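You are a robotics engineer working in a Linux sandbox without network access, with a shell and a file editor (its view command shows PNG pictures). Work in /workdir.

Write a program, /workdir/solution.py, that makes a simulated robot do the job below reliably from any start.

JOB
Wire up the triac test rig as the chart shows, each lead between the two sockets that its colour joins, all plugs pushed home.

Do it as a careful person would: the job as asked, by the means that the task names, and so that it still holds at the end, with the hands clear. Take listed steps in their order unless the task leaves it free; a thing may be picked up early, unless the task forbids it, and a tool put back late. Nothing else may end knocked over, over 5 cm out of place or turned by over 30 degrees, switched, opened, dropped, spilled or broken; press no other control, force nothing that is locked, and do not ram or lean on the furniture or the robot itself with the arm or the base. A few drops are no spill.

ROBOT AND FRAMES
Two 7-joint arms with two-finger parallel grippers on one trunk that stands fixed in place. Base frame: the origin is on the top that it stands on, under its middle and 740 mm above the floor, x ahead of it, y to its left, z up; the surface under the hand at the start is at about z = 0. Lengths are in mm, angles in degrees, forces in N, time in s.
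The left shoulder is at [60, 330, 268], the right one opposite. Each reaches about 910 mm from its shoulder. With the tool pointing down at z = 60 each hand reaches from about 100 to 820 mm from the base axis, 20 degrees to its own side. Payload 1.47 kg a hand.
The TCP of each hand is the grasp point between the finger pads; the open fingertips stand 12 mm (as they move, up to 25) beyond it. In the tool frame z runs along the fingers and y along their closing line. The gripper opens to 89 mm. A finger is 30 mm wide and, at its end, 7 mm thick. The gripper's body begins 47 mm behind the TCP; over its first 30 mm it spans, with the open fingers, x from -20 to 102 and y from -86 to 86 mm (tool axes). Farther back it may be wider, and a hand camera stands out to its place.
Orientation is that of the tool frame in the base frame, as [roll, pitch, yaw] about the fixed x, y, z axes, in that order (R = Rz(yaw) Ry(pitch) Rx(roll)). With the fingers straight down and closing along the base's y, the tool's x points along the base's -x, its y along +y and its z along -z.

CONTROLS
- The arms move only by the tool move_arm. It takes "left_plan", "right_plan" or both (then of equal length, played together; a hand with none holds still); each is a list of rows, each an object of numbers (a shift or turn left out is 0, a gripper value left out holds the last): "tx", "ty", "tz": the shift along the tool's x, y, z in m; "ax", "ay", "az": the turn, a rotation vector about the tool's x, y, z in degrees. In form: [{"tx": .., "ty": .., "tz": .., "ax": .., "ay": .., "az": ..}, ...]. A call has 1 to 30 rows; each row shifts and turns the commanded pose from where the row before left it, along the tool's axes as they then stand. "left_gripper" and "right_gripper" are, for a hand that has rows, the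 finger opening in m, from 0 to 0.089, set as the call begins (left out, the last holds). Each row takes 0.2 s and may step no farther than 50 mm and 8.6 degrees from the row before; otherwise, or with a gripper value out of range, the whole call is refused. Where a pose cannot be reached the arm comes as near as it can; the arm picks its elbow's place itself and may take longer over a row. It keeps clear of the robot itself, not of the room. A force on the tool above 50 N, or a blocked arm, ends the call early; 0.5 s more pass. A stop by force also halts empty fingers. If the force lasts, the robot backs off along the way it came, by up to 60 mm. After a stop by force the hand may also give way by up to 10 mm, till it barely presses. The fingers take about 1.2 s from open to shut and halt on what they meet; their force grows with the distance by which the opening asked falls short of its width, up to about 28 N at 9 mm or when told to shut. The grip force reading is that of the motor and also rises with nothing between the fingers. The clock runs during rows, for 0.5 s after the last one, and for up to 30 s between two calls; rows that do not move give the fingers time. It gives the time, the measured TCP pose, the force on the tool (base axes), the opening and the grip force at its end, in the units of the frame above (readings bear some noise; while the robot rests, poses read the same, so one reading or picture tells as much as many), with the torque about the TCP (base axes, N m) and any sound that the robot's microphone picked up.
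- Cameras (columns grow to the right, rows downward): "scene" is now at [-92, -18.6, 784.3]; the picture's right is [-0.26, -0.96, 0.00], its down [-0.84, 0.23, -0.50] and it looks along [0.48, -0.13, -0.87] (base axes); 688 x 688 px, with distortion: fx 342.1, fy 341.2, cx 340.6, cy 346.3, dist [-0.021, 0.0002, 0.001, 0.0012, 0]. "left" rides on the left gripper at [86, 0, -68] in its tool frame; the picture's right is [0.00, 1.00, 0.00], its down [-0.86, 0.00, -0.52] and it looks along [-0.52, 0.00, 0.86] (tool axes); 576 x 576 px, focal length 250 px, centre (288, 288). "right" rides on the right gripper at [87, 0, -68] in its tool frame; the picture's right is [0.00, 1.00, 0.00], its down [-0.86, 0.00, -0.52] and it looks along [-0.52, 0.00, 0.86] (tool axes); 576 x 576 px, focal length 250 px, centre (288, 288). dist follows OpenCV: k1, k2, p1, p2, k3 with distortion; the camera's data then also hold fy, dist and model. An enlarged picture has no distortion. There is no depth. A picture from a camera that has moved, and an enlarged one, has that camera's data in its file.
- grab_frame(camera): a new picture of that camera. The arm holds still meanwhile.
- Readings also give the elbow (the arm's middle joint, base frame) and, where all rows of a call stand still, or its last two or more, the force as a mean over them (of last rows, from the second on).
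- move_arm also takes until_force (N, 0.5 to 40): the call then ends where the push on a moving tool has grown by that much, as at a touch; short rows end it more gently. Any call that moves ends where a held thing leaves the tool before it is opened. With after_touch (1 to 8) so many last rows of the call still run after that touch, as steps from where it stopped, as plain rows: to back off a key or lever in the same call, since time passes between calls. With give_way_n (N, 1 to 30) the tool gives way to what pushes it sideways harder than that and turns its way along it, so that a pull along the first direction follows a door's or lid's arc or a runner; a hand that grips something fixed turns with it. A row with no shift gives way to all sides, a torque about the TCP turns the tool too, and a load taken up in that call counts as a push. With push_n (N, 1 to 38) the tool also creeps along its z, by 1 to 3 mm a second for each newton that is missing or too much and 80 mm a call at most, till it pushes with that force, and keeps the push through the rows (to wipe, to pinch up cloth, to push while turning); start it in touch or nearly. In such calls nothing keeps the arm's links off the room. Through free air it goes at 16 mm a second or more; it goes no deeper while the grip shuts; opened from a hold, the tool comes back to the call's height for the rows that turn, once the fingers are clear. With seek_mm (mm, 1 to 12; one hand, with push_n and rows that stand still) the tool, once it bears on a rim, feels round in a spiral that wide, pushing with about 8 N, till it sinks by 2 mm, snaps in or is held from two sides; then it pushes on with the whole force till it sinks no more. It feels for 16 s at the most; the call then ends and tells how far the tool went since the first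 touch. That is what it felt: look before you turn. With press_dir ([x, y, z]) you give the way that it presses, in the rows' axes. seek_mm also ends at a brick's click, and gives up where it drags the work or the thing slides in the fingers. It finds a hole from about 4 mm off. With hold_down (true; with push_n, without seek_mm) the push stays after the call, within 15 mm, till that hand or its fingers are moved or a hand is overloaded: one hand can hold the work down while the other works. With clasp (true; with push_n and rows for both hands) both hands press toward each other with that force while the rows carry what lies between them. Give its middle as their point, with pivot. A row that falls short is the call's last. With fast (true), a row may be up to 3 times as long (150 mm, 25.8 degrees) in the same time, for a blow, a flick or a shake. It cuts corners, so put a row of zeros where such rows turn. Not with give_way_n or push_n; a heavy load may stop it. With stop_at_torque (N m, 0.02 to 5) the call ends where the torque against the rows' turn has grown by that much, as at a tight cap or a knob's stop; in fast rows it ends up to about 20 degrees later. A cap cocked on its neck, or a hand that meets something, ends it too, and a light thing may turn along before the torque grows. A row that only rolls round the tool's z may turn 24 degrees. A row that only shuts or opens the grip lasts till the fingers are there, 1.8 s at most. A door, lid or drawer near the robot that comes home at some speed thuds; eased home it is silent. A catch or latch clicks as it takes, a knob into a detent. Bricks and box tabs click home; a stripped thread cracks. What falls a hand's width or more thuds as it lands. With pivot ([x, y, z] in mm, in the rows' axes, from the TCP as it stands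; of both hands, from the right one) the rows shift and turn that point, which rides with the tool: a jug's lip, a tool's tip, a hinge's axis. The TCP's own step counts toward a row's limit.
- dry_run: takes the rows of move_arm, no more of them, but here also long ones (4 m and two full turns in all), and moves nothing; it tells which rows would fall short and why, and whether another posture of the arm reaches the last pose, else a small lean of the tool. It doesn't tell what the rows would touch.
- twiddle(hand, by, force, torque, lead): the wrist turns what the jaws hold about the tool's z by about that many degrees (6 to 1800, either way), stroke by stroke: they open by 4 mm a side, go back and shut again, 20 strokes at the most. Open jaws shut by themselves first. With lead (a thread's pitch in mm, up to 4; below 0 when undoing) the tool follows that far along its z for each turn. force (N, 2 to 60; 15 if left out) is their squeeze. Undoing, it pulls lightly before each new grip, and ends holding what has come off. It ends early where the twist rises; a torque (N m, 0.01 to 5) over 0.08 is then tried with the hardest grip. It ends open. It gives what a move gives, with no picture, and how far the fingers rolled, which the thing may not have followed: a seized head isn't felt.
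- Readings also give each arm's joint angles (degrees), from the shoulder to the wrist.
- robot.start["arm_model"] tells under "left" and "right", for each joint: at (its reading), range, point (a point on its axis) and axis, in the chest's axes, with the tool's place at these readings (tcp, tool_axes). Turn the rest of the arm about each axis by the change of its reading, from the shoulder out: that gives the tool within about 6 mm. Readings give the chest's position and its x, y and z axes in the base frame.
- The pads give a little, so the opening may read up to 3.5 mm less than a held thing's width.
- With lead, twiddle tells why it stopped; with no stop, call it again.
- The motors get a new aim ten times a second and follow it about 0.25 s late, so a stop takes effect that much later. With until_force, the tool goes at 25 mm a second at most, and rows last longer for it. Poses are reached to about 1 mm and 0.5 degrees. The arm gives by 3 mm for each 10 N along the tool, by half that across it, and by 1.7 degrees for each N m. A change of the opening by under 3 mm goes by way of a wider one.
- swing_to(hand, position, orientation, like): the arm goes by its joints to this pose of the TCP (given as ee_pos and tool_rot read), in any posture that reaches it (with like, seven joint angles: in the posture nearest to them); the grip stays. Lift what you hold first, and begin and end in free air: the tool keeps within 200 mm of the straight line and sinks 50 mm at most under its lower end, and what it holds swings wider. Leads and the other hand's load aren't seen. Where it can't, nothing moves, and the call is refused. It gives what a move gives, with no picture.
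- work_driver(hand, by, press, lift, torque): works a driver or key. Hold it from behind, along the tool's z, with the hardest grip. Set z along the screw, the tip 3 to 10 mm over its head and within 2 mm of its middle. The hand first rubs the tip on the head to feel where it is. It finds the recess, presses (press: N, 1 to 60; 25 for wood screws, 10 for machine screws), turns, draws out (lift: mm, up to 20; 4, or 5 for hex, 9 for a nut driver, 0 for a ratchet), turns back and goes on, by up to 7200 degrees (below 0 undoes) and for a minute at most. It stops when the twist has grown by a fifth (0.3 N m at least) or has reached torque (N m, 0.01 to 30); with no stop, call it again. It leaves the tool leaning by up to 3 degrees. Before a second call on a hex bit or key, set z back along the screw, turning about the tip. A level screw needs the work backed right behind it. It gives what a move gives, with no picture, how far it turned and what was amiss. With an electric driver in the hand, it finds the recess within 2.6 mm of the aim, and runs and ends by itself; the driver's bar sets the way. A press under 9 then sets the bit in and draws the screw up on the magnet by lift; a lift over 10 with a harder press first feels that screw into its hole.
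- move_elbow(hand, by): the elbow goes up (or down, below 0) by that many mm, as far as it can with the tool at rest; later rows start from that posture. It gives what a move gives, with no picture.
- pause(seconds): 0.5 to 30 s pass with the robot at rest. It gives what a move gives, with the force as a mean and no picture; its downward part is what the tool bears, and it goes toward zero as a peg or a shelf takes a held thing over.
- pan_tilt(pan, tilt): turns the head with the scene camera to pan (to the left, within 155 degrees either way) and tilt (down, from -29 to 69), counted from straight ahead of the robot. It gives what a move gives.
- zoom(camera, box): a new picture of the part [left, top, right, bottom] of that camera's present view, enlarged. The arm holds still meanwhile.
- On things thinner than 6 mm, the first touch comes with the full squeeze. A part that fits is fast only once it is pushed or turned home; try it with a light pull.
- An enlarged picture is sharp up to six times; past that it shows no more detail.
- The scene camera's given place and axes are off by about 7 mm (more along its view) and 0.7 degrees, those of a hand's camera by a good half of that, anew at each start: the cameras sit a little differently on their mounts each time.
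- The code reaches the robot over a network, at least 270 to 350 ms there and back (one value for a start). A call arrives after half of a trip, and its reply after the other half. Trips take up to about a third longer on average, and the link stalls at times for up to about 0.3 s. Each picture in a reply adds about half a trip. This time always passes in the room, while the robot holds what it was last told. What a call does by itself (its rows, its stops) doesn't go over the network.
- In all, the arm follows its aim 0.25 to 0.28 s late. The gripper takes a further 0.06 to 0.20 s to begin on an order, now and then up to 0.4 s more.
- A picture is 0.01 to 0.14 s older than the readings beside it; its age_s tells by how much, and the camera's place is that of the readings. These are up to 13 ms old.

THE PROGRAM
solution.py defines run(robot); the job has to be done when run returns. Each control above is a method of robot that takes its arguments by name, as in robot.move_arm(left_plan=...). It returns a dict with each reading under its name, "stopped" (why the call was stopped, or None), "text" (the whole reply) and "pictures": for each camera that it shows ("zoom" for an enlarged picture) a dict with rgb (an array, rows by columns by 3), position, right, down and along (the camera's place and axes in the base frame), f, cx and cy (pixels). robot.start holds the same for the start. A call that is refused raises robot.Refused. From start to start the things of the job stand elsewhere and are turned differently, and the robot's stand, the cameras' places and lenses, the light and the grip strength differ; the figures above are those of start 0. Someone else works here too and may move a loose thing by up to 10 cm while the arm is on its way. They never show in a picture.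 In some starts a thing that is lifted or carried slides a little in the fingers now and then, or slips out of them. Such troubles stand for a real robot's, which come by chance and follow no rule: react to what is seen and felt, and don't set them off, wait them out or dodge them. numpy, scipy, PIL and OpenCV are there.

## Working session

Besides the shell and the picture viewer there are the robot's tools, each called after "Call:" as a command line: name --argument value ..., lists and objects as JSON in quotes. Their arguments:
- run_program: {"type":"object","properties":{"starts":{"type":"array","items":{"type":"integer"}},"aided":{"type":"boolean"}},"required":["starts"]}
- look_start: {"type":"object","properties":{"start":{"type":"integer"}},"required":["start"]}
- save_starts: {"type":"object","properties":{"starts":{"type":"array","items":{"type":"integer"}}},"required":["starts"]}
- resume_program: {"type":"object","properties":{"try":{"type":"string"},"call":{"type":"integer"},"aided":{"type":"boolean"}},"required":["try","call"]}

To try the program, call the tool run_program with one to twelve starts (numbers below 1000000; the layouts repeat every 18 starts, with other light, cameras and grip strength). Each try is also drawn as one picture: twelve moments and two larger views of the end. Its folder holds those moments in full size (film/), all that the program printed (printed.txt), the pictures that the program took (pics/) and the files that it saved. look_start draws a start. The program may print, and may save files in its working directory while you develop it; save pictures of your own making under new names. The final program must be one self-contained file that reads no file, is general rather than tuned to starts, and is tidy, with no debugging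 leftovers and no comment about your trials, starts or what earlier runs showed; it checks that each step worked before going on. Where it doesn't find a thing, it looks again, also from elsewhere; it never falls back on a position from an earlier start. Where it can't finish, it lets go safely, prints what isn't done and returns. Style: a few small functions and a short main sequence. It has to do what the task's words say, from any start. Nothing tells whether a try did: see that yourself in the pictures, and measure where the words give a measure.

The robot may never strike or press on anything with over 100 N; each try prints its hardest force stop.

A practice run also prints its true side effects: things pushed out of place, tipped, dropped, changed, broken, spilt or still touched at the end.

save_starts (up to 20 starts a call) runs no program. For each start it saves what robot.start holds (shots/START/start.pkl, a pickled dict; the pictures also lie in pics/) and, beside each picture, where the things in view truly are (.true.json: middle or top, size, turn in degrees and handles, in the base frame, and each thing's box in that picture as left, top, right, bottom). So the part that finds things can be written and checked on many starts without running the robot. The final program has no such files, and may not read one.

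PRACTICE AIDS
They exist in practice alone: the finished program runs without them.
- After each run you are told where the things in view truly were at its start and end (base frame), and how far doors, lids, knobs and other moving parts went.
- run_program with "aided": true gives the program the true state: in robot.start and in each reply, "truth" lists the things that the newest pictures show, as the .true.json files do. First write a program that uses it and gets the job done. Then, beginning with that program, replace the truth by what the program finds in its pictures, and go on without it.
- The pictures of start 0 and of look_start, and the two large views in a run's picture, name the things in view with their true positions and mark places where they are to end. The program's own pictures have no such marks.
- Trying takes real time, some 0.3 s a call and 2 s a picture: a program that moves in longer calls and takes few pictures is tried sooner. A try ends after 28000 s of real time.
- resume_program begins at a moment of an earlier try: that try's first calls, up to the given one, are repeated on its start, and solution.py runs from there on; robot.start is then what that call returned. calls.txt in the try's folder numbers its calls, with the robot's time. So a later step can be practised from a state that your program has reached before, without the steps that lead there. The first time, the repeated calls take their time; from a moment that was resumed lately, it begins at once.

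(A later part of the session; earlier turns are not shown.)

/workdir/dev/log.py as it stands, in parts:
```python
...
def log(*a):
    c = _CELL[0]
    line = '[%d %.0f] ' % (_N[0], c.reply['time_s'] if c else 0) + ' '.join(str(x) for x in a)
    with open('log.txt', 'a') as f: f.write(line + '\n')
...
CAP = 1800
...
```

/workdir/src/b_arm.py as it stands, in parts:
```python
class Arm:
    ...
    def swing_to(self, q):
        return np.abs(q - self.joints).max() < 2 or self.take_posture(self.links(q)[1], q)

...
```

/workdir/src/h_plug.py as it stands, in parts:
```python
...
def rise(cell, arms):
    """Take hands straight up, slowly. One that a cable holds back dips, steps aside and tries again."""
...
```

```bash
cd /workdir; cat src/h_plug.py src/i_main.py dev/ab.py dev/log.py
```

```text
# ---------------------------------------------------------------- plugging in

SLANTS = (10, 0, 20, -10, 30, -20)
NARROW = 24.0
ABOVE = 245.0  # a tool height that is clear of the loops of the leads that are plugged in


def in_socket(number, heading):
    """The pose, on the rig, of a plug that is home."""
    return plug_pose(SOCKETS[number] + SHOULDER_X * Z, heading, 90)


def hand_heading(arm, slant):
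    """The heading from a plug toward the hand that holds it: to the arm's own side, turned to the front by slant."""
    return (90 + slant) * -arm.mirror[1]


def rise(cell, arms):
    """Take hands straight up, slowly. One that a cable holds back dips, steps aside and tries again."""
    starts = {arm: arm.pose for arm in arms}
    if cell.move({arm: [raised(arm.pose, ABOVE)] for arm in arms}, step=2.5, until_force=3):
        return
    for arm in arms:
        for force, aside in zip((3, 3, 3, 4, 6, 10, 20), cycle((0, 90, -90))):
            if arm.move(raised(arm.pose, ABOVE), step=2.5, until_force=force):
                break
            arm.move(raised(arm.pose, max(starts[arm].at[2], arm.height - 15)), step=8)
            arm.move(shifted(arm.pose, turn(Z, arm.outward + aside) @ [25, 0, 0]), step=3, until_force=force)


def slack_side(cell, colour):
    """Where a lead's slack is to fall, clear of the other sockets: 1 for the rig's back, -1 for its front."""
    return 1 if (SOCKETS[cell.wiring[colour], 0] > 0).all() else -1


def seats(cell, arm, number, toward):
    """The poses of a plug in a socket that leave the arm's hand room, the best first."""
    slants = sorted(SLANTS, key=lambda slant: 3 * SLANTS.index(slant) + cell.whim())
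    plugs = [compose(cell.rig, in_socket(number, hand_heading(arm, slant * toward))) for slant in slants]
    fixed = partial(gaps, boxes=cell.obstacles())
    return [plug for plug in plugs if hand_room(*arm.carrying(plug), NARROW, fixed) > 0.5]


def lowering(cell, seat, bow):
    """A plug's way to just over its socket. Its tail leans to the back at first, so that the slack falls there."""
    back, left, _ = cell.rig.axes.T
    return [shifted(orbited(seat, seat.at, left, bow * part), up * Z + bow / 5 * part * back)
            for part, up in ((1, 160), (1, 115), (0.3, 60), (0, 26))]


def ways_down(cell, arm, colour, bow):
    """Seats that the arm can get to, each with the tool's way: high over the rig and well to its side, down, and up."""
    numbers, toward = cell.wiring[colour], slack_side(cell, colour)
    apart = SOCKETS[numbers].mean(0) + [0, -105 * arm.mirror[1], 215]
    for seat in seats(cell, arm, numbers[arm is cell.right], toward):
        for slant in (-22, -8, 8):
            spread = compose(cell.rig, plug_pose(apart, hand_heading(arm, slant * toward), 90))
            way = arm.carrying(spread, *lowering(cell, seat, bow), seat)
            if arm.can_go(way + [raised(way[-1], ABOVE)]):
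                yield seat, way
                break


def plan_lowering(cell, colour):
    """Each plug's seat, and each tool's way to it."""
    for bow in (50, 30, 0) if slack_side(cell, colour) > 0 else (0,):
        for pair in product(*[islice(ways_down(cell, arm, colour, bow), 2) for arm in cell.arms]):
            ways = {arm: way for arm, (_, way) in zip(cell.arms, pair)}
            if cell.make_room(ways, NARROW):
                return [seat for seat, _ in pair], ways
    cell.arms[cell.setbacks % 2].ready = False
    raise Setback("the hands find no way to the sockets")


def feel_for_socket(arm, seat):
    """Lower the pin into the socket, feeling round where it meets the panel; tells whether it has gone in."""
    for off in (0, 6, -6):
        aim = shifted(seat, off * seat.axes[:, 2])
        arm.move(*arm.carrying(shifted(aim, 21 * Z)))
        arm.move(*arm.carrying(shifted(aim, -2 * Z)), step=4, until_force=3)
        if arm.plug.at[2] > seat.at[2] + 12:
            arm.press(2, 9, seek_mm=8)
        if arm.plug.at[2] < seat.at[2] + 12 or not arm.holds():
            return arm.holds()
        arm.move(shifted(arm.pose, 7 * Z))
    return False


def push_home(cell, arm, seat):
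    """Push a plug into its socket till it snaps; if it sticks, once more with the fingers higher up on it."""
    cell.heard = ""
    if not feel_for_socket(arm, seat):
        return False
    for attempt in range(4):
        if attempt == 2:
            arm.grip(NARROW - 4)
            arm.move(shifted(arm.pose, 6 * Z))
            arm.grip(0)
            arm.hold = shifted(arm.hold, -6 * X)
        if not arm.holds():
            return False
        arm.press(8, 22, give_way_n=2)
        if "snap" in cell.heard:
            return True
    return False


def draw_out(cell, arms):
    for arm in arms:
        arm.move(shifted(arm.pose, 26 * Z), step=4, give_way_n=2, until_force=30)
        arm.relax()
    rise(cell, arms)


def plug_in(cell, colour):
    """Push both plugs home; the hands let go only when both are."""
    pair, ways = plan_lowering(cell, colour)
    cell.move({arm: way[:1] for arm, way in ways.items()}, step=25)
    if track_rig(cell):
        raise Setback("the rig has moved")
    try:
        if not cell.move({arm: way[1:-1] for arm, way in ways.items()}, step=10, until_force=6):
            raise Setback("the hands meet something on their way down")
        for arm, seat in zip(cell.arms, pair):
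            arm.ready = push_home(cell, arm, seat)
            if not arm.ready:
                raise Setback("a plug does not go home")
    except Setback:
        draw_out(cell, [arm for arm in cell.arms if arm.holds()])
        raise
    for number, seat in zip(cell.wiring[colour], pair):
        cell.seats[number], cell.plugged[number] = compose(inverse(cell.rig), seat), 0.0
    let_go(cell, cell.arms, NARROW)
    rise(cell, cell.arms)


# ---------------------------------------------------------------- checking and mending

def views_of_rig(cell):
    """Slanting views of the rig from its front left and its front right."""
    views, spot = [], cell.rig.at + 15 * Z
    for arm, yaws in zip(cell.arms, ((-30, -15, 0), (30, 15, 0))):
        with suppress(Setback):
            arm.reach(looking(spot, 310, yaws, (-35, -25, -15)))
            views.append(arm.snap(spot, 120))
            arm.rest()
    return views


def check_plugs(cell):
    """See which plugs are still in their sockets, and how high they stand."""
    rest(cell)
    track_rig(cell)
    views, heights = views_of_rig(cell), {}
    if len(views) < 2:
        raise Setback("the plugs cannot be looked at")
    for colour, number in [(c, n) for c in COLOURS for n in cell.wiring[c] if n in cell.seats]:
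        plug = compose(cell.rig, cell.seats[number])
        outline = Outline(views, colour, plug)
        fit = outline.fit(outline.fit(plug, "z", 1.0).pose, "xyzr")
        off = fit.pose.at - plug.at
        if max(outline.match(fit)) > 0.55 and length(off[:2]) < 6 and off[2] > -5:
            heights[number] = off[2]
    usual = np.clip(np.median([0, *heights.values()]), -1.5, 1.5)
    cell.plugged = {number: height - usual for number, height in heights.items()}


def grip_standing(cell, arm, number):
    """Come down on a plug that stands in its socket, and grip it."""
    plug = shifted(compose(cell.rig, cell.seats[number]), max(cell.plugged[number], 0) * Z)
    arm.other.rest()
    arm.grip(NARROW)
    for angle in sorted((0, 15, -15, 90, -90), key=lambda angle: abs(angle) / 8 + cell.whim()):
        grasp = orbited(compose(plug, UPRIGHT), plug.at, Z, angle)
        postures = list(arm.entries([raised(grasp, ABOVE + 20), grasp], NARROW))
        if postures:
            break
    arm.swing(postures)
    arm.move(grasp, step=4, until_force=5)
    if length(arm.pose.at - grasp.at) > 8:
        raise Setback("the fingers met something on their way to the plug")
    arm.grip(0)
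    if not arm.holds():
        raise Setback("the fingers closed on nothing")


def mend(cell, colour):
    """Push home a plug that stands too high; but if the lead's other end has come out, draw it out to begin anew."""
    wanted = cell.wiring[colour] if cell.empty(colour) else cell.unfinished(colour)
    arm, number = next((a, n) for a, n in zip(cell.arms, cell.wiring[colour]) if n in wanted and n in cell.plugged)
    grip_standing(cell, arm, number)
    if cell.empty(colour):
        del cell.plugged[number]
        arm.hold, arm.ready = UPRIGHT, False
        return draw_out(cell, [arm])
    arm.press(8, 22, give_way_n=2)
    cell.plugged[number] = 0.0
    let_go(cell, [arm], NARROW)
    return rise(cell, [arm])


# ---------------------------------------------------------------- the job

TROUBLES = Setback, ValueError, ArithmeticError, cv2.error
TRIES, TURNS = 7, 3  # setbacks before a lead is laid aside; times that a lead is taken in hand


def survey(cell):
    """Learn where the wall, the rig, the chart and the leads are, and adjust the hands' cameras."""
    first = cell.robot.start["pictures"]["right"]
    cell.wall = find_wall(View(first)) + 10
    let_go(cell, cell.arms, OPEN)
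    for _ in range(3):
        rest(cell)
        find_rig_and_chart(cell)
        adjust_camera(cell, cell.left)
        for spot in stations(cell)[3:6]:
            glance(cell, spot)
        adjust_camera(cell, cell.right)
        cell.wall = find_wall(View(first, cell.right.camera_fix)) + 4
        glance(cell, stations(cell)[0])
        if not track_rig(cell):
            return


def advance(cell, colour):
    """Take the step that is next for a lead, going by how its ends are held."""
    holding = sorted((arm for arm in cell.arms if arm.hold), key=lambda arm: -arm.height)
    unready = [arm for arm in holding if not arm.ready]
    if not all(arm.holds() for arm in holding):
        raise Setback("a plug has slipped out of the fingers")
    if len(holding) == 1:
        catch(cell, holding[0].other, colour)
    elif unready:
        hand_over(cell, unready[0])
    elif holding:
        plug_in(cell, colour)
    elif len(cell.empty(colour)) == 2:
        pick_up(cell, colour)
    else:
        mend(cell, colour)


def withdraw(cell, arm):
    """Open a hand and take it away from the table, the rig or the hanging lead."""
    with suppress(Setback):
        let_go(cell, [arm], NARROW if arm.height < 150 else WIDE)
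        if arm.height < 150:
            rise(cell, [arm])
        elif length(arm.pose.at - MEETING) < 130:
            arm.move(backed(arm.pose, 90), step=20)


def put_aside(cell):
    """Leave both hands empty, with the lead on the table."""
    for arm in sorted(cell.arms, key=lambda arm: arm.height):
        if arm.hold and not arm.other.hold:
            with suppress(Setback):
                lay_down(cell, arm)
        withdraw(cell, arm)


def wire_lead(cell, colour):
    """Work on a lead till it is plugged in, and tell whether it is."""
    for cell.setbacks in range(TRIES):
        try:
            while cell.unfinished(colour):
                advance(cell, colour)
            return True
        except TROUBLES as why:
            print(f"The {colour} lead: {why}.")
            for arm in cell.arms:
                if not (arm.hold and arm.holds()):
                    withdraw(cell, arm)
    put_aside(cell)
    return False


def lead_order(cell):
    """By the right-hand socket, the back row first: so the fewest cables are in the hands' way."""
    return sorted(cell.wiring, key=lambda colour: cell.wiring[colour][1])


def wire_all(cell):
    """Wire lead after lead, checking all plugs after each; a lead that had to be laid aside waits for the others."""
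    turns, failures = Counter(), Counter()
    while todo := [colour for colour in lead_order(cell) if cell.unfinished(colour) and turns[colour] < TURNS]:
        colour = min(todo, key=failures.__getitem__)
        turns[colour] += 1
        failures[colour] += not wire_lead(cell, colour)
        with suppress(*TROUBLES):
            check_plugs(cell)


def run(robot):
    cell = Cell(robot)
    try:
        survey(cell)
        wire_all(cell)
        rest(cell)
    except TROUBLES as why:
        print(f"Giving up: {why}.")
    undone = [colour for colour in COLOURS if not cell.wiring or cell.unfinished(colour)]
    print(f"Not done: the {', '.join(undone)} lead." if undone else "All leads are plugged in.")


# ======== split test: B = purple before black
_B = lambda c: int(round(c.robot.start['left_ee_pos'][0])) % 2
_lord, _ss, _se = lead_order, slack_side, seats
def lead_order(c):
    o = _lord(c)
    return o[:4] + o[:3:-1] if _B(c) else o
def slack_side(c, colour): return 1 if _B(c) and colour == 'purple' else _ss(c, colour)
def seats(c, arm, number, toward):
    global SLANTS
    keep = SLANTS
    if _B(c) and number == 11: SLANTS = (30, 20, 10, 0, -10)
    if _B(c) and number == 10: toward = 1
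    try: return _se(c, arm, number, toward)
    finally: SLANTS = keep


# ======== dev logging
import pickle, time, traceback, sys, io
np.set_printoptions(precision=1, suppress=True, linewidth=170)
_LOG = []; _N = [0]; _CELL = [None]
def log(*a):
    c = _CELL[0]
    line = '[%d %.0f] ' % (_N[0], c.reply['time_s'] if c else 0) + ' '.join(str(x) for x in a)
    with open('log.txt', 'a') as f: f.write(line + '\n')
_init = Cell.__init__
def _i(self, robot): _init(self, robot); _CELL[0] = self
Cell.__init__ = _i
_call = Cell.call
CAP = 1800
class Cap(BaseException): pass
_CTX = ['']
def _c(self, name, **kw):
    if self.reply['time_s'] > CAP: raise Cap('time cap')
    try: r = _call(self, name, **kw)
    except Setback as e:
        log('REFUSED', name, str(e)[:200]); raise
    finally: _N[0] += 1
    extra = [l for l in r['text'].split('\n') if 'heard' in l or 'first touch' in l or 'short' in l]
    if r['stopped'] or extra:
        who = sys._getframe(1)
        while who.f_code.co_name in ('play', 'move', 'press', '_pl', 'take_posture', 'swing_to', '<genexpr>', 'swing', 'reach'): who = who.f_back
        log('    @' + who.f_code.co_name, name[:5], {k: v for k, v in kw.items() if 'plan' not in k and k not in ('press_dir','like','orientation','position')}, str(r['stopped'])[11:50], [e[:230].replace('the left tool went since the first ','').replace('the right tool went since the first ','') for e in extra],
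            *[(a.side[0], a.pose.at.round(), a.read('wrist_force')) for a in self.arms if r['stopped'] and a.side + '_plan' in kw])
    return r
Cell.call = _c
def _state(name):
    c = _CELL[0]
    d = {k: getattr(c, k) for k in ('wall', 'wiring', 'plugged')}
    d['seats'] = {n: tuple(p) for n, p in c.seats.items()}
    d['rig'], d['chart'], d['covered'] = tuple(c.rig), tuple(c.chart), np.packbits(c.covered)
    d['arms'] = {a.side: (a.camera_fix, a.white) for a in (c.left, c.right)}
    d['reply'] = {k: v for k, v in c.reply.items() if k not in ('pictures', 'arm_model')}
    pickle.dump(d, open('state_%04d_%s.pkl' % (_N[0], name), 'wb'))
_snap = Arm.snap
def _s(self, spot, half):
    v = _snap(self, spot, half); v.tag = '%04d' % _N[0]
    cv2.imwrite('v%s.png' % v.tag, v.picture['rgb'][..., ::-1])
    pickle.dump(({k: x for k, x in v.picture.items() if k != 'rgb'}, self.camera_fix, self.white, spot, _CELL[0].reply.get('truth')), open('v%s.pkl' % v.tag, 'wb'))
    return v
Arm.snap = _s
def _truth(colour, at):
    best = None
    for t in _CELL[0].reply.get('truth') or []:
        if t['name'] == colour + ' plug' and length(np.array(t['centre']) - at) < 15: best = t
    return best
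def _wrap(name, before=None, after=None):
    f = globals()[name]
    def g(*a, **k):
        if before: before(*a, **k)
        t = time.process_time(); r = f(*a, **k)
        if after: after(r, time.process_time() - t, *a, **k)
        return r
    globals()[name] = g
def _ps(p): return None if p is None else '%s h%.0f' % (p.at.round(), np.degrees(np.arctan2(*(p.axes[:, 0] if abs(p.axes[2, 0]) < .7 else p.axes[:, 2])[1::-1])) % 360)
def _err(colour, p):
    t = _truth(colour, p.at)
    return 'no truth' if t is None else 'err %s tilt %.0f/%s yaw %.0f/%.0f' % ((p.at + 4 * p.axes[:, 0] - t['centre']) @ p.axes, np.degrees(np.arccos(min(1, -p.axes[2, 0]))), t['tilt'], heading_of(p.axes[:, 1]) % 90, t['yaw'] % 90)
def _settled(r, dt, cell, colour, views, p):
    if r is None: return log('  settle none', colour, _ps(p), [v.tag for v in views])
    log('  plug', colour, _ps(r.pose), 'crowd %.2f' % r.crowding, [v.tag for v in views], _err(colour, r.pose))
AIDED = lambda: 'truth' in _CELL[0].reply
def _inhand(arm, colour, tag):
    if AIDED(): arm.snap(arm.plug.at, 45)
    log('  INHAND', tag, arm.side, _err(colour, arm.plug), 'open', arm.read('opening'), arm.read('gripper_force'), 'F', arm.read('wrist_force'))
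_hv = Cell.head_view; _TAG = ['x']
def _h(c, spot, half):
    v = _hv(c, spot, half); cv2.imwrite('h%04d_%s.png' % (_N[0], _TAG[0]), v.picture['rgb'][..., ::-1]); _TAG[0] = 'x'; return v
Cell.head_view = _h
def _head(c, tag): _TAG[0] = tag; c.head_view(c.rig.at + 30 * Z, 220)
_COL = [None]
_wrap('settle', after=_settled)
_wrap('survey', after=lambda r, dt, c: (log('survey rig', c.rig.at, 'wall', c.wall, 'chart', c.chart.at, c.left.camera_fix, c.right.camera_fix, {k: [(round(float(h[0]), 2), *h[1].at[:2].round().tolist()) for h in v] for k, v in c.hints.items()}), _state('survey')))
_wrap('wire_lead', before=lambda c, colour: (log('LEAD', colour, sorted(c.plugged)), _COL.__setitem__(0, colour)))
_wrap('glance', before=lambda c, spot: log('  glance', spot))
_wrap('track_rig', after=lambda r, dt, c: r and log('RIGMOVED', c.drift.at, '%.1f' % heading_of(c.drift.axes[:, 0])))
_wrap('plan_pick', after=lambda p, dt, arm, picks: log('  PICK %.1fs' % dt, arm.side, len(picks), p and (_ps(p.plug.pose), 'toolz', p.hold.axes[:, 2].round(2).tolist(), 'shift %.0f open %.0f' % ((p.hold.at + 25.5 * p.hold.axes[:, 2])[0], p.opening), 'q', p.posture.round())))
_wrap('take', after=lambda r, dt, c, arm, *a: log('  gripped', arm.read('opening'), arm.read('gripper_force'), 'F', arm.read('wrist_force')))
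_om = Outline.match; _SH = [None]
def _omm(o, fit): _SH[0] = r = _om(o, fit); _SH.append((fit.pose, r)); return r
Outline.match = _omm
_fh = fit_hanging
def fit_hanging(views, colour, plug, rolls=(0,)):
    try: return _fh(views, colour, plug, rolls)
    finally: p, s = _SH[-1]; log('  hanging', _ps(p), np.round(s, 2).tolist(), [v.tag for v in views], _err(colour, p))
_wrap('catch', before=lambda c, arm, colour: log(' CATCH', arm.side), after=lambda r, dt, c, arm, colour: log('  caught pushed %.1f' % (arm.hold.at - UPRIGHT.at)[2], arm.read('opening')))
_wrap('plan_catch', after=lambda r, dt, c, arm, plug, angles: log('  plan %.1fs' % dt, r[0], _ps(r[1]), 'awk %.0f' % awkwardness(arm, r[1])))
_wrap('hand_over', before=lambda c, arm: log(' HANDOVER', arm.side))
_wrap('plug_in', before=lambda c, colour: (log(' PLUGIN'), _TAG.__setitem__(0, 'spread')))
_BOW = [0]
_wrap('lowering', before=lambda c, s, b: _BOW.__setitem__(0, b))
_wrap('plan_lowering', after=lambda r, dt, c, colour: log('  seats %.1fs' % dt, 'bow', _BOW[0], [_ps(p) for p in r[0]]))
_mr = Cell.make_room
def _m(c, ways, opening=OPEN):
    q0 = [(a.joints, a.pose.at) for a in c.arms]; r = _mr(c, ways, opening)
    for a, (q, at) in zip(c.arms, q0):
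        if length(a.joints - q) > 3: log('   swivel', a.side, (a.joints - q).round(), a.pose.at - at)
    return r
Cell.make_room = _m
_press = Arm.press; _SEAT = [None]
def _pr(self, rows, force, **o):
    b = self.plug.at - _SEAT[0].at if self.hold and _SEAT[0] else None; at = self.pose.at
    _press(self, rows, force, **o); log('    press', force, 'from', b, 'by', self.pose.at - at, 'F', self.read('wrist_force'))
Arm.press = _pr
_wrap('push_home', before=lambda c, arm, seat: (_SEAT.__setitem__(0, seat), arm is c.left and _head(c, 'over'), _inhand(arm, _COL[0], 'over')), after=lambda r, dt, c, arm, seat: log('  PUSH', r, arm.plug.at - seat.at, 'F', arm.read('wrist_force'), 'open', arm.read('opening')))
_wrap('draw_out', before=lambda c, arms: (log('  DRAWOUT'), _head(c, 'fail'), [a.snap(a.plug.at + 10 * -Z, 60) for a in arms]))
_wrap('mend', before=lambda c, colour: log(' MEND', colour))
_wrap('put_aside', before=lambda c: log(' PUTASIDE'))
def _checked(r, dt, c):
    nums = [n for col in COLOURS for n in c.wiring[col] if n in c.seats]; fits = _SH[-len(nums):] if nums else []
    out = []
    for n, (p, s) in sorted(zip(nums, fits)):
        col = next(k for k, v in c.wiring.items() if n in v); t = _truth(col, c.socket(n) + 10 * Z)
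        out.append('%d:%s(%.1f,%.1f|%.2f,%.2f|%s)' % (n, '%.1f' % c.plugged[n] if n in c.plugged else 'MISSING', *(p.at - c.socket(n))[:2], *s, t and round(t['centre'][2] - 58, 1)))
    log('CHECK %.1fs' % dt, *out); _state('check')
_wrap('check_plugs', before=lambda c: _TAG.__setitem__(0, _COL[0]), after=_checked)
_print = print
def print(*a):
    e = sys.exc_info()[1]
    log('PRINT', *a, '' if e is None or isinstance(e, Setback) else 'Error ' + traceback.format_exc()[-700:]); (_print(*a) if a[0].startswith(('Not', 'All', 'Giv')) else None)
_run = run
def run(robot):
    try: _run(robot)
    except BaseException:
        log('CAP' if sys.exc_info()[0] is Cap else traceback.format_exc()[-1500:]); _print(traceback.format_exc()[-40:])
```

```bash
cd /workdir; cat > dev/sum.sh <<'EOF'
#!/bin/bash
# sum.sh run [starts]: setbacks and odd sounds
r=$1; shift; for d in $(ls -d /workdir/runs/${r}_start* | sort -V); do k=${d##*start}; if [ $# -gt 0 ] && [[ ! " $* " =~ " $k " ]]; then continue; fi; echo "== $k"; grep -E "LEAD|PRINT|pop|thud|PUSH False|Error|CAP|'until_force': (6|20)|REFUSED|MEND|MISSING|RIGMOVED|DRAWOUT|PUTASIDE|@rise" $d/log.txt | sed -E "s/ +/ /g; s/move_ //; s/PRINT The [a-z]+ lead: //; s/LEAD ([a-z]+) .*/\U\1/; s/REFUSED swing_to.*/refused/; s/^\[([0-9]+) [0-9]+\]/\1/; s/@rise.*/@rise/; /CHECK/{s/ [0-9]+:-?[0-9.]+\([^)]*\)//g; s/\([^)]*\)//g; s/CHECK [0-9.]+s//}; s/(@[a-z_]+) .*heard: ([a-z]+).*/\1 \2/" | cut -c1-80 | awk '{n=$1; $1=""; if ($0==p) c++; else {if (c) printf " x%d", c+1; c=0; printf "%s%s%s", (NR>1?"; ":""), n, $0}; p=$0} END {if (c) printf " x%d", c+1; print ""}'; done
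EOF
dev/sum.sh 022
```

```text
== 0
42 RED; 133 YELLOW; 214 PUSH False [-0.4 -1.4 11.4] F [-0.3 0.1 1.1] open 12.0; 214 DRAWOUT; 220 @draw_out pop; 225 a plug does not go home.; 283 BLUE; 372 GREEN; 461 2:MISSING; 461 YELLOW; 461 MEND yellow; 466 DRAWOUT; 470 @draw_out pop; 473 @rise; 474 a plug has slipped out of the fingers.; 476 @let_go thud; 493 the plug is no longer where it was seen.; 512 the fingers closed on nothing.; 533 @hoist {'until_force': 20} row 12 (right hand): the force on the t [] ('r',; 535 the lead is caught or has slipped.; 541 RIGMOVED [ 3.3 -3.2 0. ] -1.5; 556 @hoist {'until_force': 20} row 10 (right hand): the force on the t [] ('r',; 558 the lead is caught or has slipped.; 564 RIGMOVED [ 7. -8. 0.] -3.5; 579 @hoist thud; 579 the lead is caught or has slipped.; 582 RIGMOVED [ 10.5 -12.4 0. ] -5.0; 679 no plug is to be seen that a hand can take.; 681 PUTASIDE; 693 5:MISSING; 693 PURPLE; 718 no plug is seen hanging.; 720 @let_go thud; 736 CAP
== 1
42 RED; 132 YELLOW; 236 BLUE; 325 GREEN; 416 PURPLE; 505 BLACK; 603 PRINT All leads are plugged in.
== 6
42 RED; 132 YELLOW; 192 @plug_in {'until_force': 6} row 7 (right hand): the arm was blocked [] ('l',; 192 DRAWOUT; 202 the hands meet something on their way down.; 237 BLUE; 328 RED; 328 MEND red; 350 YELLOW; 350 MEND yellow; 371 YELLOW; 371 MEND yellow; 392 GREEN; 483 BLACK; 574 PURPLE; 630 the hands find no way to the sockets.; 687 PRINT All leads are plugged in.
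== 8
42 RED; 136 YELLOW; 226 BLUE; 317 GREEN; 402 PUSH False [ 1.4 0.3 -0.6] F [-0.7 0. 1. ] open 12.3; 402 DRAWOUT; 408 @draw_out pop; 413 a plug does not go home.; 469 BLACK; 558 PURPLE; 660 8:MISSING; 660 BLUE; 660 MEND blue; 666 DRAWOUT; 670 @draw_out pop; 675 @hoist pop; 713 the plug is not between the fingers. x2; 747 the plug is not seen to hang still. x2; 774 CAP
== 9
4 refused x10; 49 RED; 66 refused; 84 the plug is not between the fingers. x2; 182 YELLOW x2; 271 MEND yellow; 292 BLUE; 382 GREEN; 472 BLACK; 523 the plug is not seen to hang still.; 579 BLUE; 579 MEND blue; 602 PURPLE; 626 no plug is seen hanging.; 705 2:MISSING; 705 YELLOW; 705 MEND yellow; 710 DRAWOUT; 714 @draw_out pop; 716 @rise x10; 734 @hoist thud; 734 the lead is caught or has slipped.; 751 the fingers closed on nothing.; 758 CAP
== 10
42 RED; 132 YELLOW; 225 BLUE; 333 GREEN; 382 the plug is not seen to hang still.; 427 @rise; 442 RED; 442 MEND red; 463 BLACK; 554 PURPLE; 646 PRINT All leads are plugged in.
== 11
46 RED; 114 the plug is not between the fingers.; 185 YELLOW; 209 no plug is seen hanging. x7; 270 PUTASIDE; 288 BLUE; 347 the plug does not sit square in the fingers.; 405 BLUE; 405 MEND blue; 426 1:MISSING; 426 RED; 426 MEND red; 431 DRAWOUT; 435 @draw_out pop; 439 @hoist pop; 477 the plug is not between the fingers. x7; 610 PUTASIDE; 631 1:MISSING 4:MISSING; 631 GREEN; 722 1:MISSING 4:MISSING; 722 PURPLE; 750 no plug is seen hanging. x4; 782 CAP
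== 12
43 RED; 131 YELLOW; 234 BLUE x2; 323 MEND blue; 344 GREEN; 433 RED; 433 MEND red; 454 RED; 454 MEND red; 475 BLACK; 564 PURPLE; 621 the hands find no way to the sockets.; 682 YELLOW; 682 MEND yellow; 703 YELLOW; 703 MEND yellow; 707 CAP
== 13
46 RED; 147 YELLOW; 237 BLUE; 327 GREEN; 416 PURPLE; 505 BLACK; 594 9:MISSING; 594 GREEN; 594 MEND green; 600 DRAWOUT; 604 @draw_out pop; 608 @hoist pop; 683 RED; 683 MEND red; 704 RED; 704 MEND red; 725 PURPLE; 725 MEND purple; 729 CAP
== 15
39 RED; 55 @hoist {'until_force': 20} row 1: the simulation cannot go on; the [] ('r', a; 55 the lead is caught or has slipped.
== 16
42 RED; 54 the plug is no longer where it was seen. x3; 182 YELLOW; 275 BLUE; 291 @hoist {'until_force': 20} row 1 (left hand): the held thing left [] ('l', a; 293 the lead is caught or has slipped.; 393 GREEN; 442 the plug is not seen to hang still.; 502 RED; 502 MEND red; 523 RED; 523 MEND red; 544 PURPLE; 633 BLACK; 723 PRINT All leads are plugged in.
== 17
42 RED; 77 the plug does not sit square in the fingers.; 158 YELLOW; 248 BLUE; 338 GREEN; 429 RED; 429 MEND red; 450 RED; 450 MEND red; 471 YELLOW; 471 MEND yellow; 492 PURPLE; 581 YELLOW; 581 MEND yellow; 591 @rise x2; 605 2:MISSING; 605 BLACK; 695 2:MISSING; 695 PRINT Not done: the yellow lead.
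```

```bash
cd /workdir; for k in 1 6 10 12 13 16 17; do echo "== $k"; grep -E "CHECK" runs/022_start$k/log.txt | sed -E 's/\(([-0-9.]+),([-0-9.]+)\|([-0-9.]+),([-0-9.]+)\|([-0-9.A-Za-z]+)\)/[\5]/g; s/CHECK [0-9.]+s//'; done
```

```text
== 1
[132 300]  1:0.0[0.0] 4:0.0[0.0]
[236 549]  1:0.0[0.0] 2:0.1[0.0] 4:-0.4[0.0] 5:-0.4[0.0]
[325 763]  1:0.5[0.0] 2:-0.1[0.0] 4:0.6[0.0] 5:1.0[0.0] 6:-0.4[0.0] 8:-0.1[0.0]
[416 973]  1:0.3[0.0] 2:0.0[0.0] 4:0.2[0.0] 5:0.3[0.0] 6:-0.6[0.0] 7:-0.8[0.0] 8:-1.8[0.0] 9:-1.1[0.0]
[505 1189]  1:0.5[0.0] 2:0.0[0.0] 3:0.3[None] 4:0.6[0.0] 5:0.7[0.0] 6:-0.5[0.0] 7:-0.4[0.0] 8:-1.6[0.0] 9:-0.8[0.0] 11:0.9[None]
[603 1420]  0:-0.3[3.0] 1:1.0[0.0] 2:0.0[0.0] 3:0.0[None] 4:0.2[0.0] 5:0.3[0.0] 6:-0.3[0.0] 7:-0.6[0.0] 8:-1.6[0.0] 9:-1.0[0.0] 10:-2.4[0.0] 11:0.3[None]
== 6
[132 295]  1:0.6[0.0] 4:-0.1[0.0]
[237 548]  1:0.0[0.0] 2:0.8[0.0] 4:-0.2[0.0] 5:-0.4[0.0]
[328 778]  1:2.2[0.0] 2:-0.9[0.0] 4:-0.1[0.0] 5:-0.3[0.0] 6:0.0[0.0] 8:0.4[0.0]
[350 851]  1:-0.1[0.0] 2:3.5[0.0] 4:0.0[0.0] 5:-0.3[0.0] 6:-0.3[0.0] 8:0.3[0.0]
[371 923]  1:0.0[0.0] 2:2.8[0.0] 4:-0.3[0.0] 5:-0.4[0.0] 6:-0.3[0.0] 8:0.3[0.0]
[392 995]  1:0.0[0.0] 2:2.8[0.0] 4:-0.1[0.0] 5:-0.1[0.0] 6:-0.6[0.0] 8:0.3[0.0]
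[483 1204]  1:-0.2[0.0] 2:2.0[0.0] 4:-0.3[0.0] 5:-0.5[0.0] 6:-0.8[0.0] 7:0.2[0.0] 8:0.8[0.0] 9:0.0[0.0]
[574 1416]  0:-1.8[0.0] 1:0.8[0.0] 2:1.9[0.0] 4:-0.1[0.0] 5:-0.1[0.0] 6:-0.4[0.0] 7:0.2[0.0] 8:0.0[0.0] 9:0.6[0.0] 10:-1.9[0.0]
[687 1675]  0:-1.9[0.0] 1:0.7[0.0] 2:2.0[0.0] 3:0.0[None] 4:-0.2[0.0] 5:-0.3[0.0] 6:-0.4[0.0] 7:0.2[0.0] 8:0.2[0.0] 9:0.4[0.0] 10:-2.0[0.0] 11:-0.1[None]
== 10
[132 297]  1:-0.9[0.0] 4:0.0[0.0]
[225 528]  1:0.0[0.0] 2:-0.5[0.0] 4:0.3[0.0] 5:-0.2[0.0]
[333 791]  1:-1.7[0.0] 2:0.7[0.0] 4:0.8[0.0] 5:0.0[0.0] 6:-0.9[0.0] 8:-0.2[0.0]
[442 1059]  1:0.6[0.0] 2:-0.6[0.0] 4:2.2[0.0] 5:0.0[0.0] 6:-0.8[0.0] 7:0.0[0.0] 8:-0.3[0.0] 9:-0.3[0.0]
[463 1127]  1:0.6[0.0] 2:-0.5[0.0] 4:2.1[0.0] 5:0.2[0.0] 6:-0.8[0.0] 7:0.0[0.0] 8:-0.3[0.0] 9:-0.3[0.0]
[554 1346]  0:-1.3[0.0] 1:1.0[0.0] 2:-0.5[0.0] 4:2.0[0.0] 5:0.0[0.0] 6:-0.8[0.0] 7:1.6[0.0] 8:-0.1[0.0] 9:0.2[0.0] 10:-1.9[0.0]
[646 1574]  0:-1.4[0.0] 1:1.1[0.0] 2:-2.6[0.0] 3:0.4[None] 4:-1.2[0.0] 5:-0.3[0.0] 6:-0.9[0.0] 7:1.6[0.0] 8:-0.4[0.0] 9:-0.6[0.0] 10:-2.7[0.0] 11:1.3[None]
== 12
[131 304]  1:0.0[0.0] 4:0.5[0.0]
[234 555]  1:-0.1[0.0] 2:0.0[0.0] 4:0.3[0.0] 5:0.0[0.0]
[323 776]  1:-0.1[0.0] 2:-0.2[0.0] 4:0.3[0.0] 5:0.0[0.0] 6:1.1[0.0] 8:2.5[0.0]
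[344 844]  1:-0.3[0.0] 2:-0.5[0.0] 4:0.5[0.0] 5:0.0[0.0] 6:0.5[0.0] 8:-0.2[0.0]
[433 1059]  1:-0.1[0.0] 2:-0.2[0.0] 4:8.5[0.0] 5:0.1[0.0] 6:0.4[0.0] 7:-0.8[0.0] 8:0.4[0.0] 9:-1.3[0.0]
[454 1127]  1:0.0[0.0] 2:-0.0[0.0] 4:4.7[0.0] 5:0.4[0.0] 6:0.8[0.0] 7:-0.6[0.0] 8:0.4[0.0] 9:-0.9[0.0]
[475 1195]  1:0.0[0.0] 2:-0.1[0.0] 4:3.8[0.0] 5:0.4[0.0] 6:0.8[0.0] 7:-0.6[0.0] 8:0.5[0.0] 9:-1.1[0.0]
[564 1429]  0:-2.2[0.0] 1:0.0[0.0] 2:0.0[0.0] 4:3.9[0.0] 5:0.3[0.0] 6:0.7[0.0] 7:-0.4[0.0] 8:0.4[0.0] 9:-0.9[0.0] 10:-1.6[0.0]
[682 1718]  0:-1.9[0.0] 1:0.4[0.0] 2:-0.4[0.0] 3:0.6[None] 4:3.0[0.0] 5:4.9[0.0] 6:1.2[0.0] 7:-0.0[0.0] 8:0.6[0.0] 9:-0.7[0.0] 10:-1.7[0.0] 11:0.0[None]
[703 1786]  0:-1.7[0.0] 1:0.5[0.0] 2:-0.4[0.0] 3:0.6[None] 4:2.7[0.0] 5:4.7[0.0] 6:1.3[0.0] 7:-0.0[0.0] 8:0.6[0.0] 9:-0.6[0.0] 10:-1.7[0.0] 11:-0.2[None]
== 13
[147 324]  1:0.0[0.0] 4:0.8[0.0]
[237 548]  1:-1.1[0.0] 2:0.0[0.0] 4:0.2[0.0] 5:0.3[0.0]
[327 765]  1:0.2[0.0] 2:0.0[0.0] 4:0.6[0.0] 5:0.7[0.0] 6:-1.1[0.0] 8:-0.5[0.0]
[416 981]  1:-0.5[0.0] 2:0.4[0.0] 4:0.7[0.0] 5:0.6[0.0] 6:-0.4[0.0] 7:-0.1[0.0] 8:-0.7[0.0] 9:0.0[0.0]
[505 1207]  1:-0.5[0.0] 2:0.5[0.0] 3:0.5[None] 4:0.4[0.0] 5:-0.1[0.0] 6:-0.3[0.0] 7:0.0[0.0] 8:-0.6[0.0] 9:-0.1[0.0] 11:0.4[None]
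[594 1429]  0:-1.4[0.0] 1:-0.3[0.0] 2:0.1[0.0] 3:0.1[None] 4:-0.1[0.0] 5:0.7[0.0] 6:-0.1[0.0] 7:-0.9[0.0] 8:1.3[0.0] 9:MISSING[0.0] 10:0.2[0.0] 11:3.6[None]
[683 1648]  0:-0.7[0.0] 1:-0.3[0.0] 2:0.6[0.0] 3:0.7[None] 4:2.4[0.0] 5:1.1[0.0] 6:-0.3[0.0] 7:-0.1[0.0] 8:1.4[0.0] 9:-0.2[0.0] 10:-1.9[0.0] 11:3.9[None]
[704 1716]  0:-0.8[0.0] 1:-0.4[0.0] 2:0.7[0.0] 3:0.7[None] 4:2.5[0.0] 5:1.4[0.0] 6:-0.5[0.0] 7:-0.3[0.0] 8:1.5[0.0] 9:-0.2[0.0] 10:-2.2[0.0] 11:4.3[None]
[725 1783]  0:-0.8[0.0] 1:-0.2[0.0] 2:0.8[0.0] 3:0.6[None] 4:2.4[0.0] 5:1.1[0.0] 6:-0.1[0.0] 7:0.0[0.0] 8:1.8[0.0] 9:-0.1[0.0] 10:-1.8[0.0] 11:4.2[None]
== 16
[182 425]  1:-1.4[0.0] 4:-0.2[0.0]
[275 640]  1:-1.6[0.0] 2:-0.7[0.0] 4:-0.2[0.0] 5:-0.7[0.0]
[393 927]  1:-1.0[0.0] 2:-2.7[0.0] 4:0.5[0.0] 5:0.0[0.0] 6:-1.0[0.0] 8:0.6[0.0]
[502 1180]  1:-0.1[0.0] 2:-0.3[0.0] 4:2.9[0.0] 5:-0.3[0.0] 6:-1.2[0.0] 7:-0.2[0.0] 8:0.2[0.0] 9:-0.3[0.0]
[523 1246]  1:0.1[0.0] 2:-0.2[0.0] 4:2.5[0.0] 5:-0.2[0.0] 6:-0.9[0.0] 7:0.0[0.0] 8:0.6[0.0] 9:-0.1[0.0]
[544 1312]  1:0.0[0.0] 2:-0.2[0.0] 4:2.2[0.0] 5:-0.7[0.0] 6:-1.0[0.0] 7:-0.2[0.0] 8:0.2[0.0] 9:-0.4[0.0]
[633 1528]  1:0.9[0.0] 2:-0.2[0.0] 3:-2.1[None] 4:-0.3[0.0] 5:-1.0[0.0] 6:-1.4[0.0] 7:-0.6[0.0] 8:-0.2[0.0] 9:-0.8[0.0] 11:-0.4[None]
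[722 1738]  0:-2.9[0.0] 1:0.7[0.0] 2:-0.4[0.0] 3:-1.5[None] 4:0.1[0.0] 5:-0.8[0.0] 6:-1.7[0.0] 7:-0.6[0.0] 8:-0.1[0.0] 9:-0.5[0.0] 10:-2.0[0.0] 11:-0.0[None]
== 17
[158 351]  1:0.0[0.0] 4:2.0[0.0]
[248 563]  1:-0.9[0.0] 2:0.0[0.0] 4:1.2[0.0] 5:0.5[0.0]
[338 765]  1:-0.8[0.0] 2:0.1[0.0] 4:1.6[0.0] 5:1.0[0.0] 6:-1.3[0.0] 8:-1.1[0.0]
[429 972]  1:-1.5[0.0] 2:3.4[0.0] 4:4.0[0.0] 5:1.2[0.0] 6:-0.3[0.0] 7:-0.1[0.0] 8:-0.2[0.0] 9:0.0[0.0]
[450 1037]  1:-1.3[0.0] 2:3.4[0.0] 4:4.0[0.0] 5:1.2[0.0] 6:-0.2[0.0] 7:-0.0[0.0] 8:-0.1[0.0] 9:0.0[0.0]
[471 1103]  1:-1.3[0.0] 2:3.3[0.0] 4:3.7[0.0] 5:1.0[0.0] 6:-0.1[0.0] 7:0.0[0.0] 8:-0.2[0.0] 9:-0.2[0.0]
[492 1177]  1:0.0[0.0] 2:0.3[0.0] 4:1.1[0.0] 5:0.6[0.0] 6:-1.0[0.0] 7:-0.6[0.0] 8:-0.8[0.0] 9:-0.7[0.0]
[581 1386]  1:0.3[0.0] 2:20.0[0.0] 3:0.0[None] 4:0.0[0.0] 5:0.3[0.0] 6:-1.3[0.0] 7:-0.8[0.0] 8:-1.2[0.0] 9:-0.9[0.0] 11:0.3[None]
[605 1466]  1:-0.4[0.0] 2:MISSING[0.0] 3:0.3[None] 4:0.6[0.0] 5:0.7[0.0] 6:-0.6[0.0] 7:-0.3[0.0] 8:-0.5[0.0] 9:-0.6[0.0] 11:0.7[None]
[695 1678]  0:-2.8[0.0] 1:-0.1[0.0] 2:MISSING[0.0] 3:-0.1[None] 4:1.8[0.0] 5:2.5[0.0] 6:-0.3[0.0] 7:0.1[0.0] 8:0.7[0.0] 9:-0.2[0.0] 10:-2.0[0.0] 11:1.8[None]
```

```bash
cd /workdir; for k in 0 8 9 11; do echo "== $k"; grep -E "CHECK" runs/022_start$k/log.txt | sed -E 's/\(([-0-9.]+),([-0-9.]+)\|([-0-9.]+),([-0-9.]+)\|([-0-9.A-Za-z]+)\)/[\5]/g; s/CHECK [0-9.]+s//'; done; grep -A45 "LEAD black" runs/022_start1/log.txt | tail -22 | cut -c1-220; ls runs/022_start1 | grep -v "^v" | tr '\n' ' '
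```

```text
== 0
[133 298]  1:-0.4[0.0] 4:0.0[0.0]
[283 620]  1:-0.6[0.0] 2:-0.4[0.0] 4:-0.1[0.0] 5:-0.2[0.0]
[372 820]  1:-0.3[0.0] 2:-0.3[0.0] 4:-0.1[0.0] 5:-0.4[0.0] 6:-0.2[0.0] 8:0.1[0.0]
[461 1023]  1:-0.2[0.0] 2:MISSING[0.0] 4:0.6[0.0] 5:-0.2[0.0] 6:-0.2[0.0] 7:0.0[0.0] 8:0.2[0.0] 9:-0.0[0.0]
[693 1680]  1:-0.3[0.0] 2:2.1[2.0] 4:2.0[0.0] 5:MISSING[None] 6:-0.3[0.0] 7:0.0[0.0] 8:-0.0[0.0] 9:-0.1[0.0]
== 8
[136 317]  1:0.0[0.0] 4:0.7[0.0]
[226 537]  1:-0.5[0.0] 2:0.0[0.0] 4:1.3[0.0] 5:1.3[0.0]
[317 755]  1:-0.4[0.0] 2:0.0[0.0] 4:0.7[0.0] 5:1.7[0.0] 6:-0.5[0.0] 8:0.3[0.0]
[469 1090]  1:-0.2[0.0] 2:0.2[0.0] 4:1.8[0.0] 5:0.2[0.0] 6:0.0[0.0] 7:-0.5[0.0] 8:-0.6[0.0] 9:1.8[0.0]
[558 1309]  0:-2.8[0.0] 1:0.0[0.0] 2:0.2[0.0] 4:1.2[0.0] 5:0.6[0.0] 6:0.7[0.0] 7:-0.6[0.0] 8:-0.7[0.0] 9:1.6[0.0] 10:-2.7[0.0]
[660 1561]  0:-2.3[0.0] 1:0.2[0.0] 2:0.0[0.0] 3:0.0[None] 4:-0.1[0.0] 5:0.1[0.0] 6:0.8[0.0] 7:-0.1[0.0] 8:MISSING[0.0] 9:-0.0[0.0] 10:-4.2[0.0] 11:-0.3[None]
== 9
[182 386]  1:-1.2[0.0] 4:0.2[0.0]
[271 604]  1:-0.5[0.0] 2:0.0[0.0] 4:1.7[0.0] 5:2.8[0.0]
[292 669]  1:-0.2[0.0] 2:0.0[0.0] 4:0.5[0.0] 5:0.0[0.0]
[382 874]  1:0.0[0.0] 2:0.3[0.0] 4:0.8[0.0] 5:0.3[0.0] 6:-0.7[0.0] 8:-0.5[0.0]
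[472 1087]  1:-0.8[0.0] 2:0.0[0.0] 4:1.0[0.0] 5:-0.2[0.0] 6:1.8[0.0] 7:0.1[0.0] 8:-1.1[0.0] 9:0.9[1.0]
[579 1326]  0:-3.1[0.0] 1:0.0[0.0] 2:-0.3[0.0] 4:0.8[0.0] 5:-0.4[0.0] 6:2.3[0.0] 7:0.0[0.0] 8:0.2[0.0] 9:0.4[1.0] 10:-1.9[0.0]
[602 1401]  0:-3.1[0.0] 1:0.0[0.0] 2:0.1[0.0] 4:1.1[0.0] 5:-0.1[0.0] 6:0.5[0.0] 7:0.3[0.0] 8:-0.2[0.0] 9:0.9[1.0] 10:-1.5[0.0]
[705 1657]  0:-3.0[0.0] 1:0.2[0.0] 2:MISSING[0.0] 3:0.0[None] 4:0.7[0.0] 5:-0.8[0.0] 6:0.8[0.0] 7:0.2[0.0] 8:-0.6[0.0] 9:0.4[1.0] 10:-2.1[0.0] 11:-0.0[None]
== 11
[185 396]  1:-1.4[0.0] 4:0.0[0.0]
[288 680]  1:-0.5[0.0] 4:0.5[0.0]
[405 958]  1:0.0[0.0] 4:0.8[0.0] 6:-0.1[0.0] 8:2.3[0.0]
[426 1025]  1:MISSING[0.0] 4:0.4[0.0] 6:-0.6[0.0] 8:2.1[0.0]
[631 1456]  1:MISSING[None] 4:MISSING[None] 6:-0.0[0.0] 8:0.0[0.0]
[722 1676]  1:MISSING[None] 4:MISSING[None] 6:0.0[0.0] 7:-0.2[0.0] 8:0.1[0.0] 9:0.3[0.0]
[556 1309]   hanging [399. -14. 221.] h112 [0.91, 0.9, 0.88, 0.9] ['0547', '0550', '0553', '0556'] err [ 1.3 -0.1  1.6] tilt 24/24 yaw 22/22
[561 1317]   caught pushed 0.0 12.1
[561 1317]  PLUGIN
[561 1317]   seats 0.7s bow 0 ['[400.  -4.  62.] h78', '[ 318. -152.   62.] h258']
[567 1334]   INHAND over left err [ 0.6 -0.4  2. ] tilt 0/0 yaw 77/77 open 12.1 27.8 F [-0.4 -0.3 -0.5]
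[569 1337]     @feel_for_socket move_ {'until_force': 3} row 4 (left hand): the force on the too [] ('l', array([402.,   3.,  98.]), array([0.1, 0.5, 1. ]))
[570 1341]     @_pr move_ {'push_n': 9, 'seek_mm': 8} row 2 (left hand): it sank and bears ag ['touch: [0.5, 2.0, -10.1]'] ('l', array([402.,   4.,  87.]), array([0.5, 0. , 0.1]))
[571 1342]     press 9 from [ 0.3 -0.7 14.3] by [  0.8   1.5 -10.4] F [ 0.3  0.  -0.1]
[573 1346]     press 22 from [1.3 0.8 3.9] by [ 0.4  0.3 -2.9] F [-0.3 -0.9  0.7]
[575 1350]     press 22 from [1.5 0.9 1.1] by [ 0.2  0.4 -0.1] F [-0.9 -0.4  0.3]
[579 1356]     @_pr move_ {'push_n': 22, 'give_way_n': 2}  ['heard: snap']
[580 1357]     press 22 from [1.5 1.  1.3] by [ 0.5 -0.3  0.5] F [-1.6  1.9  4.8]
[580 1357]   PUSH True [1.8 0.5 1.8] F [-1.6  1.9  4.8] open 11.9
[582 1358]   INHAND over right err [1.1 0.5 0.5] tilt 0/2 yaw 77/77 open 12.2 27.7 F [ 0.7  0.  -0.7]
[584 1362]     @feel_for_socket move_ {'until_force': 3} row 4 (right hand): the force on the to [] ('r', array([ 317., -160.,   97.]), array([-0.4,  0.4,  0.8]))
[585 1365]     @_pr move_ {'push_n': 9, 'seek_mm': 8} row 2 (right hand): it sank and bears a ['touch: [0.3, -0.4, -7.9]'] ('r', array([ 317., -162.,   87.]), array([ 0. , -0.3, -0.1]))
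[586 1366]     press 9 from [ 0.3 -1.  13.8] by [  0.7  -1.6 -10.1] F [1.1 0.8 0.1]
[587 1369]     @_pr move_ {'push_n': 22, 'give_way_n': 2}  ['heard: snap']
[588 1370]     press 22 from [ 0.9 -2.5  3.7] by [ 0.2  0.3 -5. ] F [0.3 0.6 0.5]
[588 1370]   PUSH True [ 1.  -2.2 -1.3] F [0.3 0.6 0.5] open 12.2
[603 1420] CHECK 4.1s 0:-0.3(-0.9,-0.8|0.78,0.69|3.0) 1:1.0(-1.0,0.5|0.77,0.94|0.0) 2:0.0(-0.1,0.3|0.41,0.90|0.0) 3:0.0(-0.8,0.5|0.96,0.87|None) 4:0.2(-0.6,0.8|0.94,0.95|0.0) 5:0.3(-1.1,1.1|0.97,0.93|0.0) 6:-0.3(0.8,0.5|
[603 1420] PRINT All leads are plugged in. 
calls.txt film film.png h0004_x.png h0042_x.png h0043_x.png h0101_spread.png h0103_over.png h0124_red.png h0133_x.png h0205_spread.png h0207_over.png h0228_yellow.png h0237_x.png h0294_spread.png h0296_over.png h0317_blue.png h0326_x.png h0383_spread.png h0385_over.png h0408_green.png h0417_x.png h0474_spread.png h0476_over.png h0497_purple.png h0506_x.png h0563_spread.png h0565_over.png h0595_black.png log.txt pics printed.txt solution.py state_0042_survey.pkl state_0132_check.pkl state_0236_check.pkl state_0325_check.pkl state_0416_check.pkl state_0505_check.pkl state_0603_check.pkl 
```

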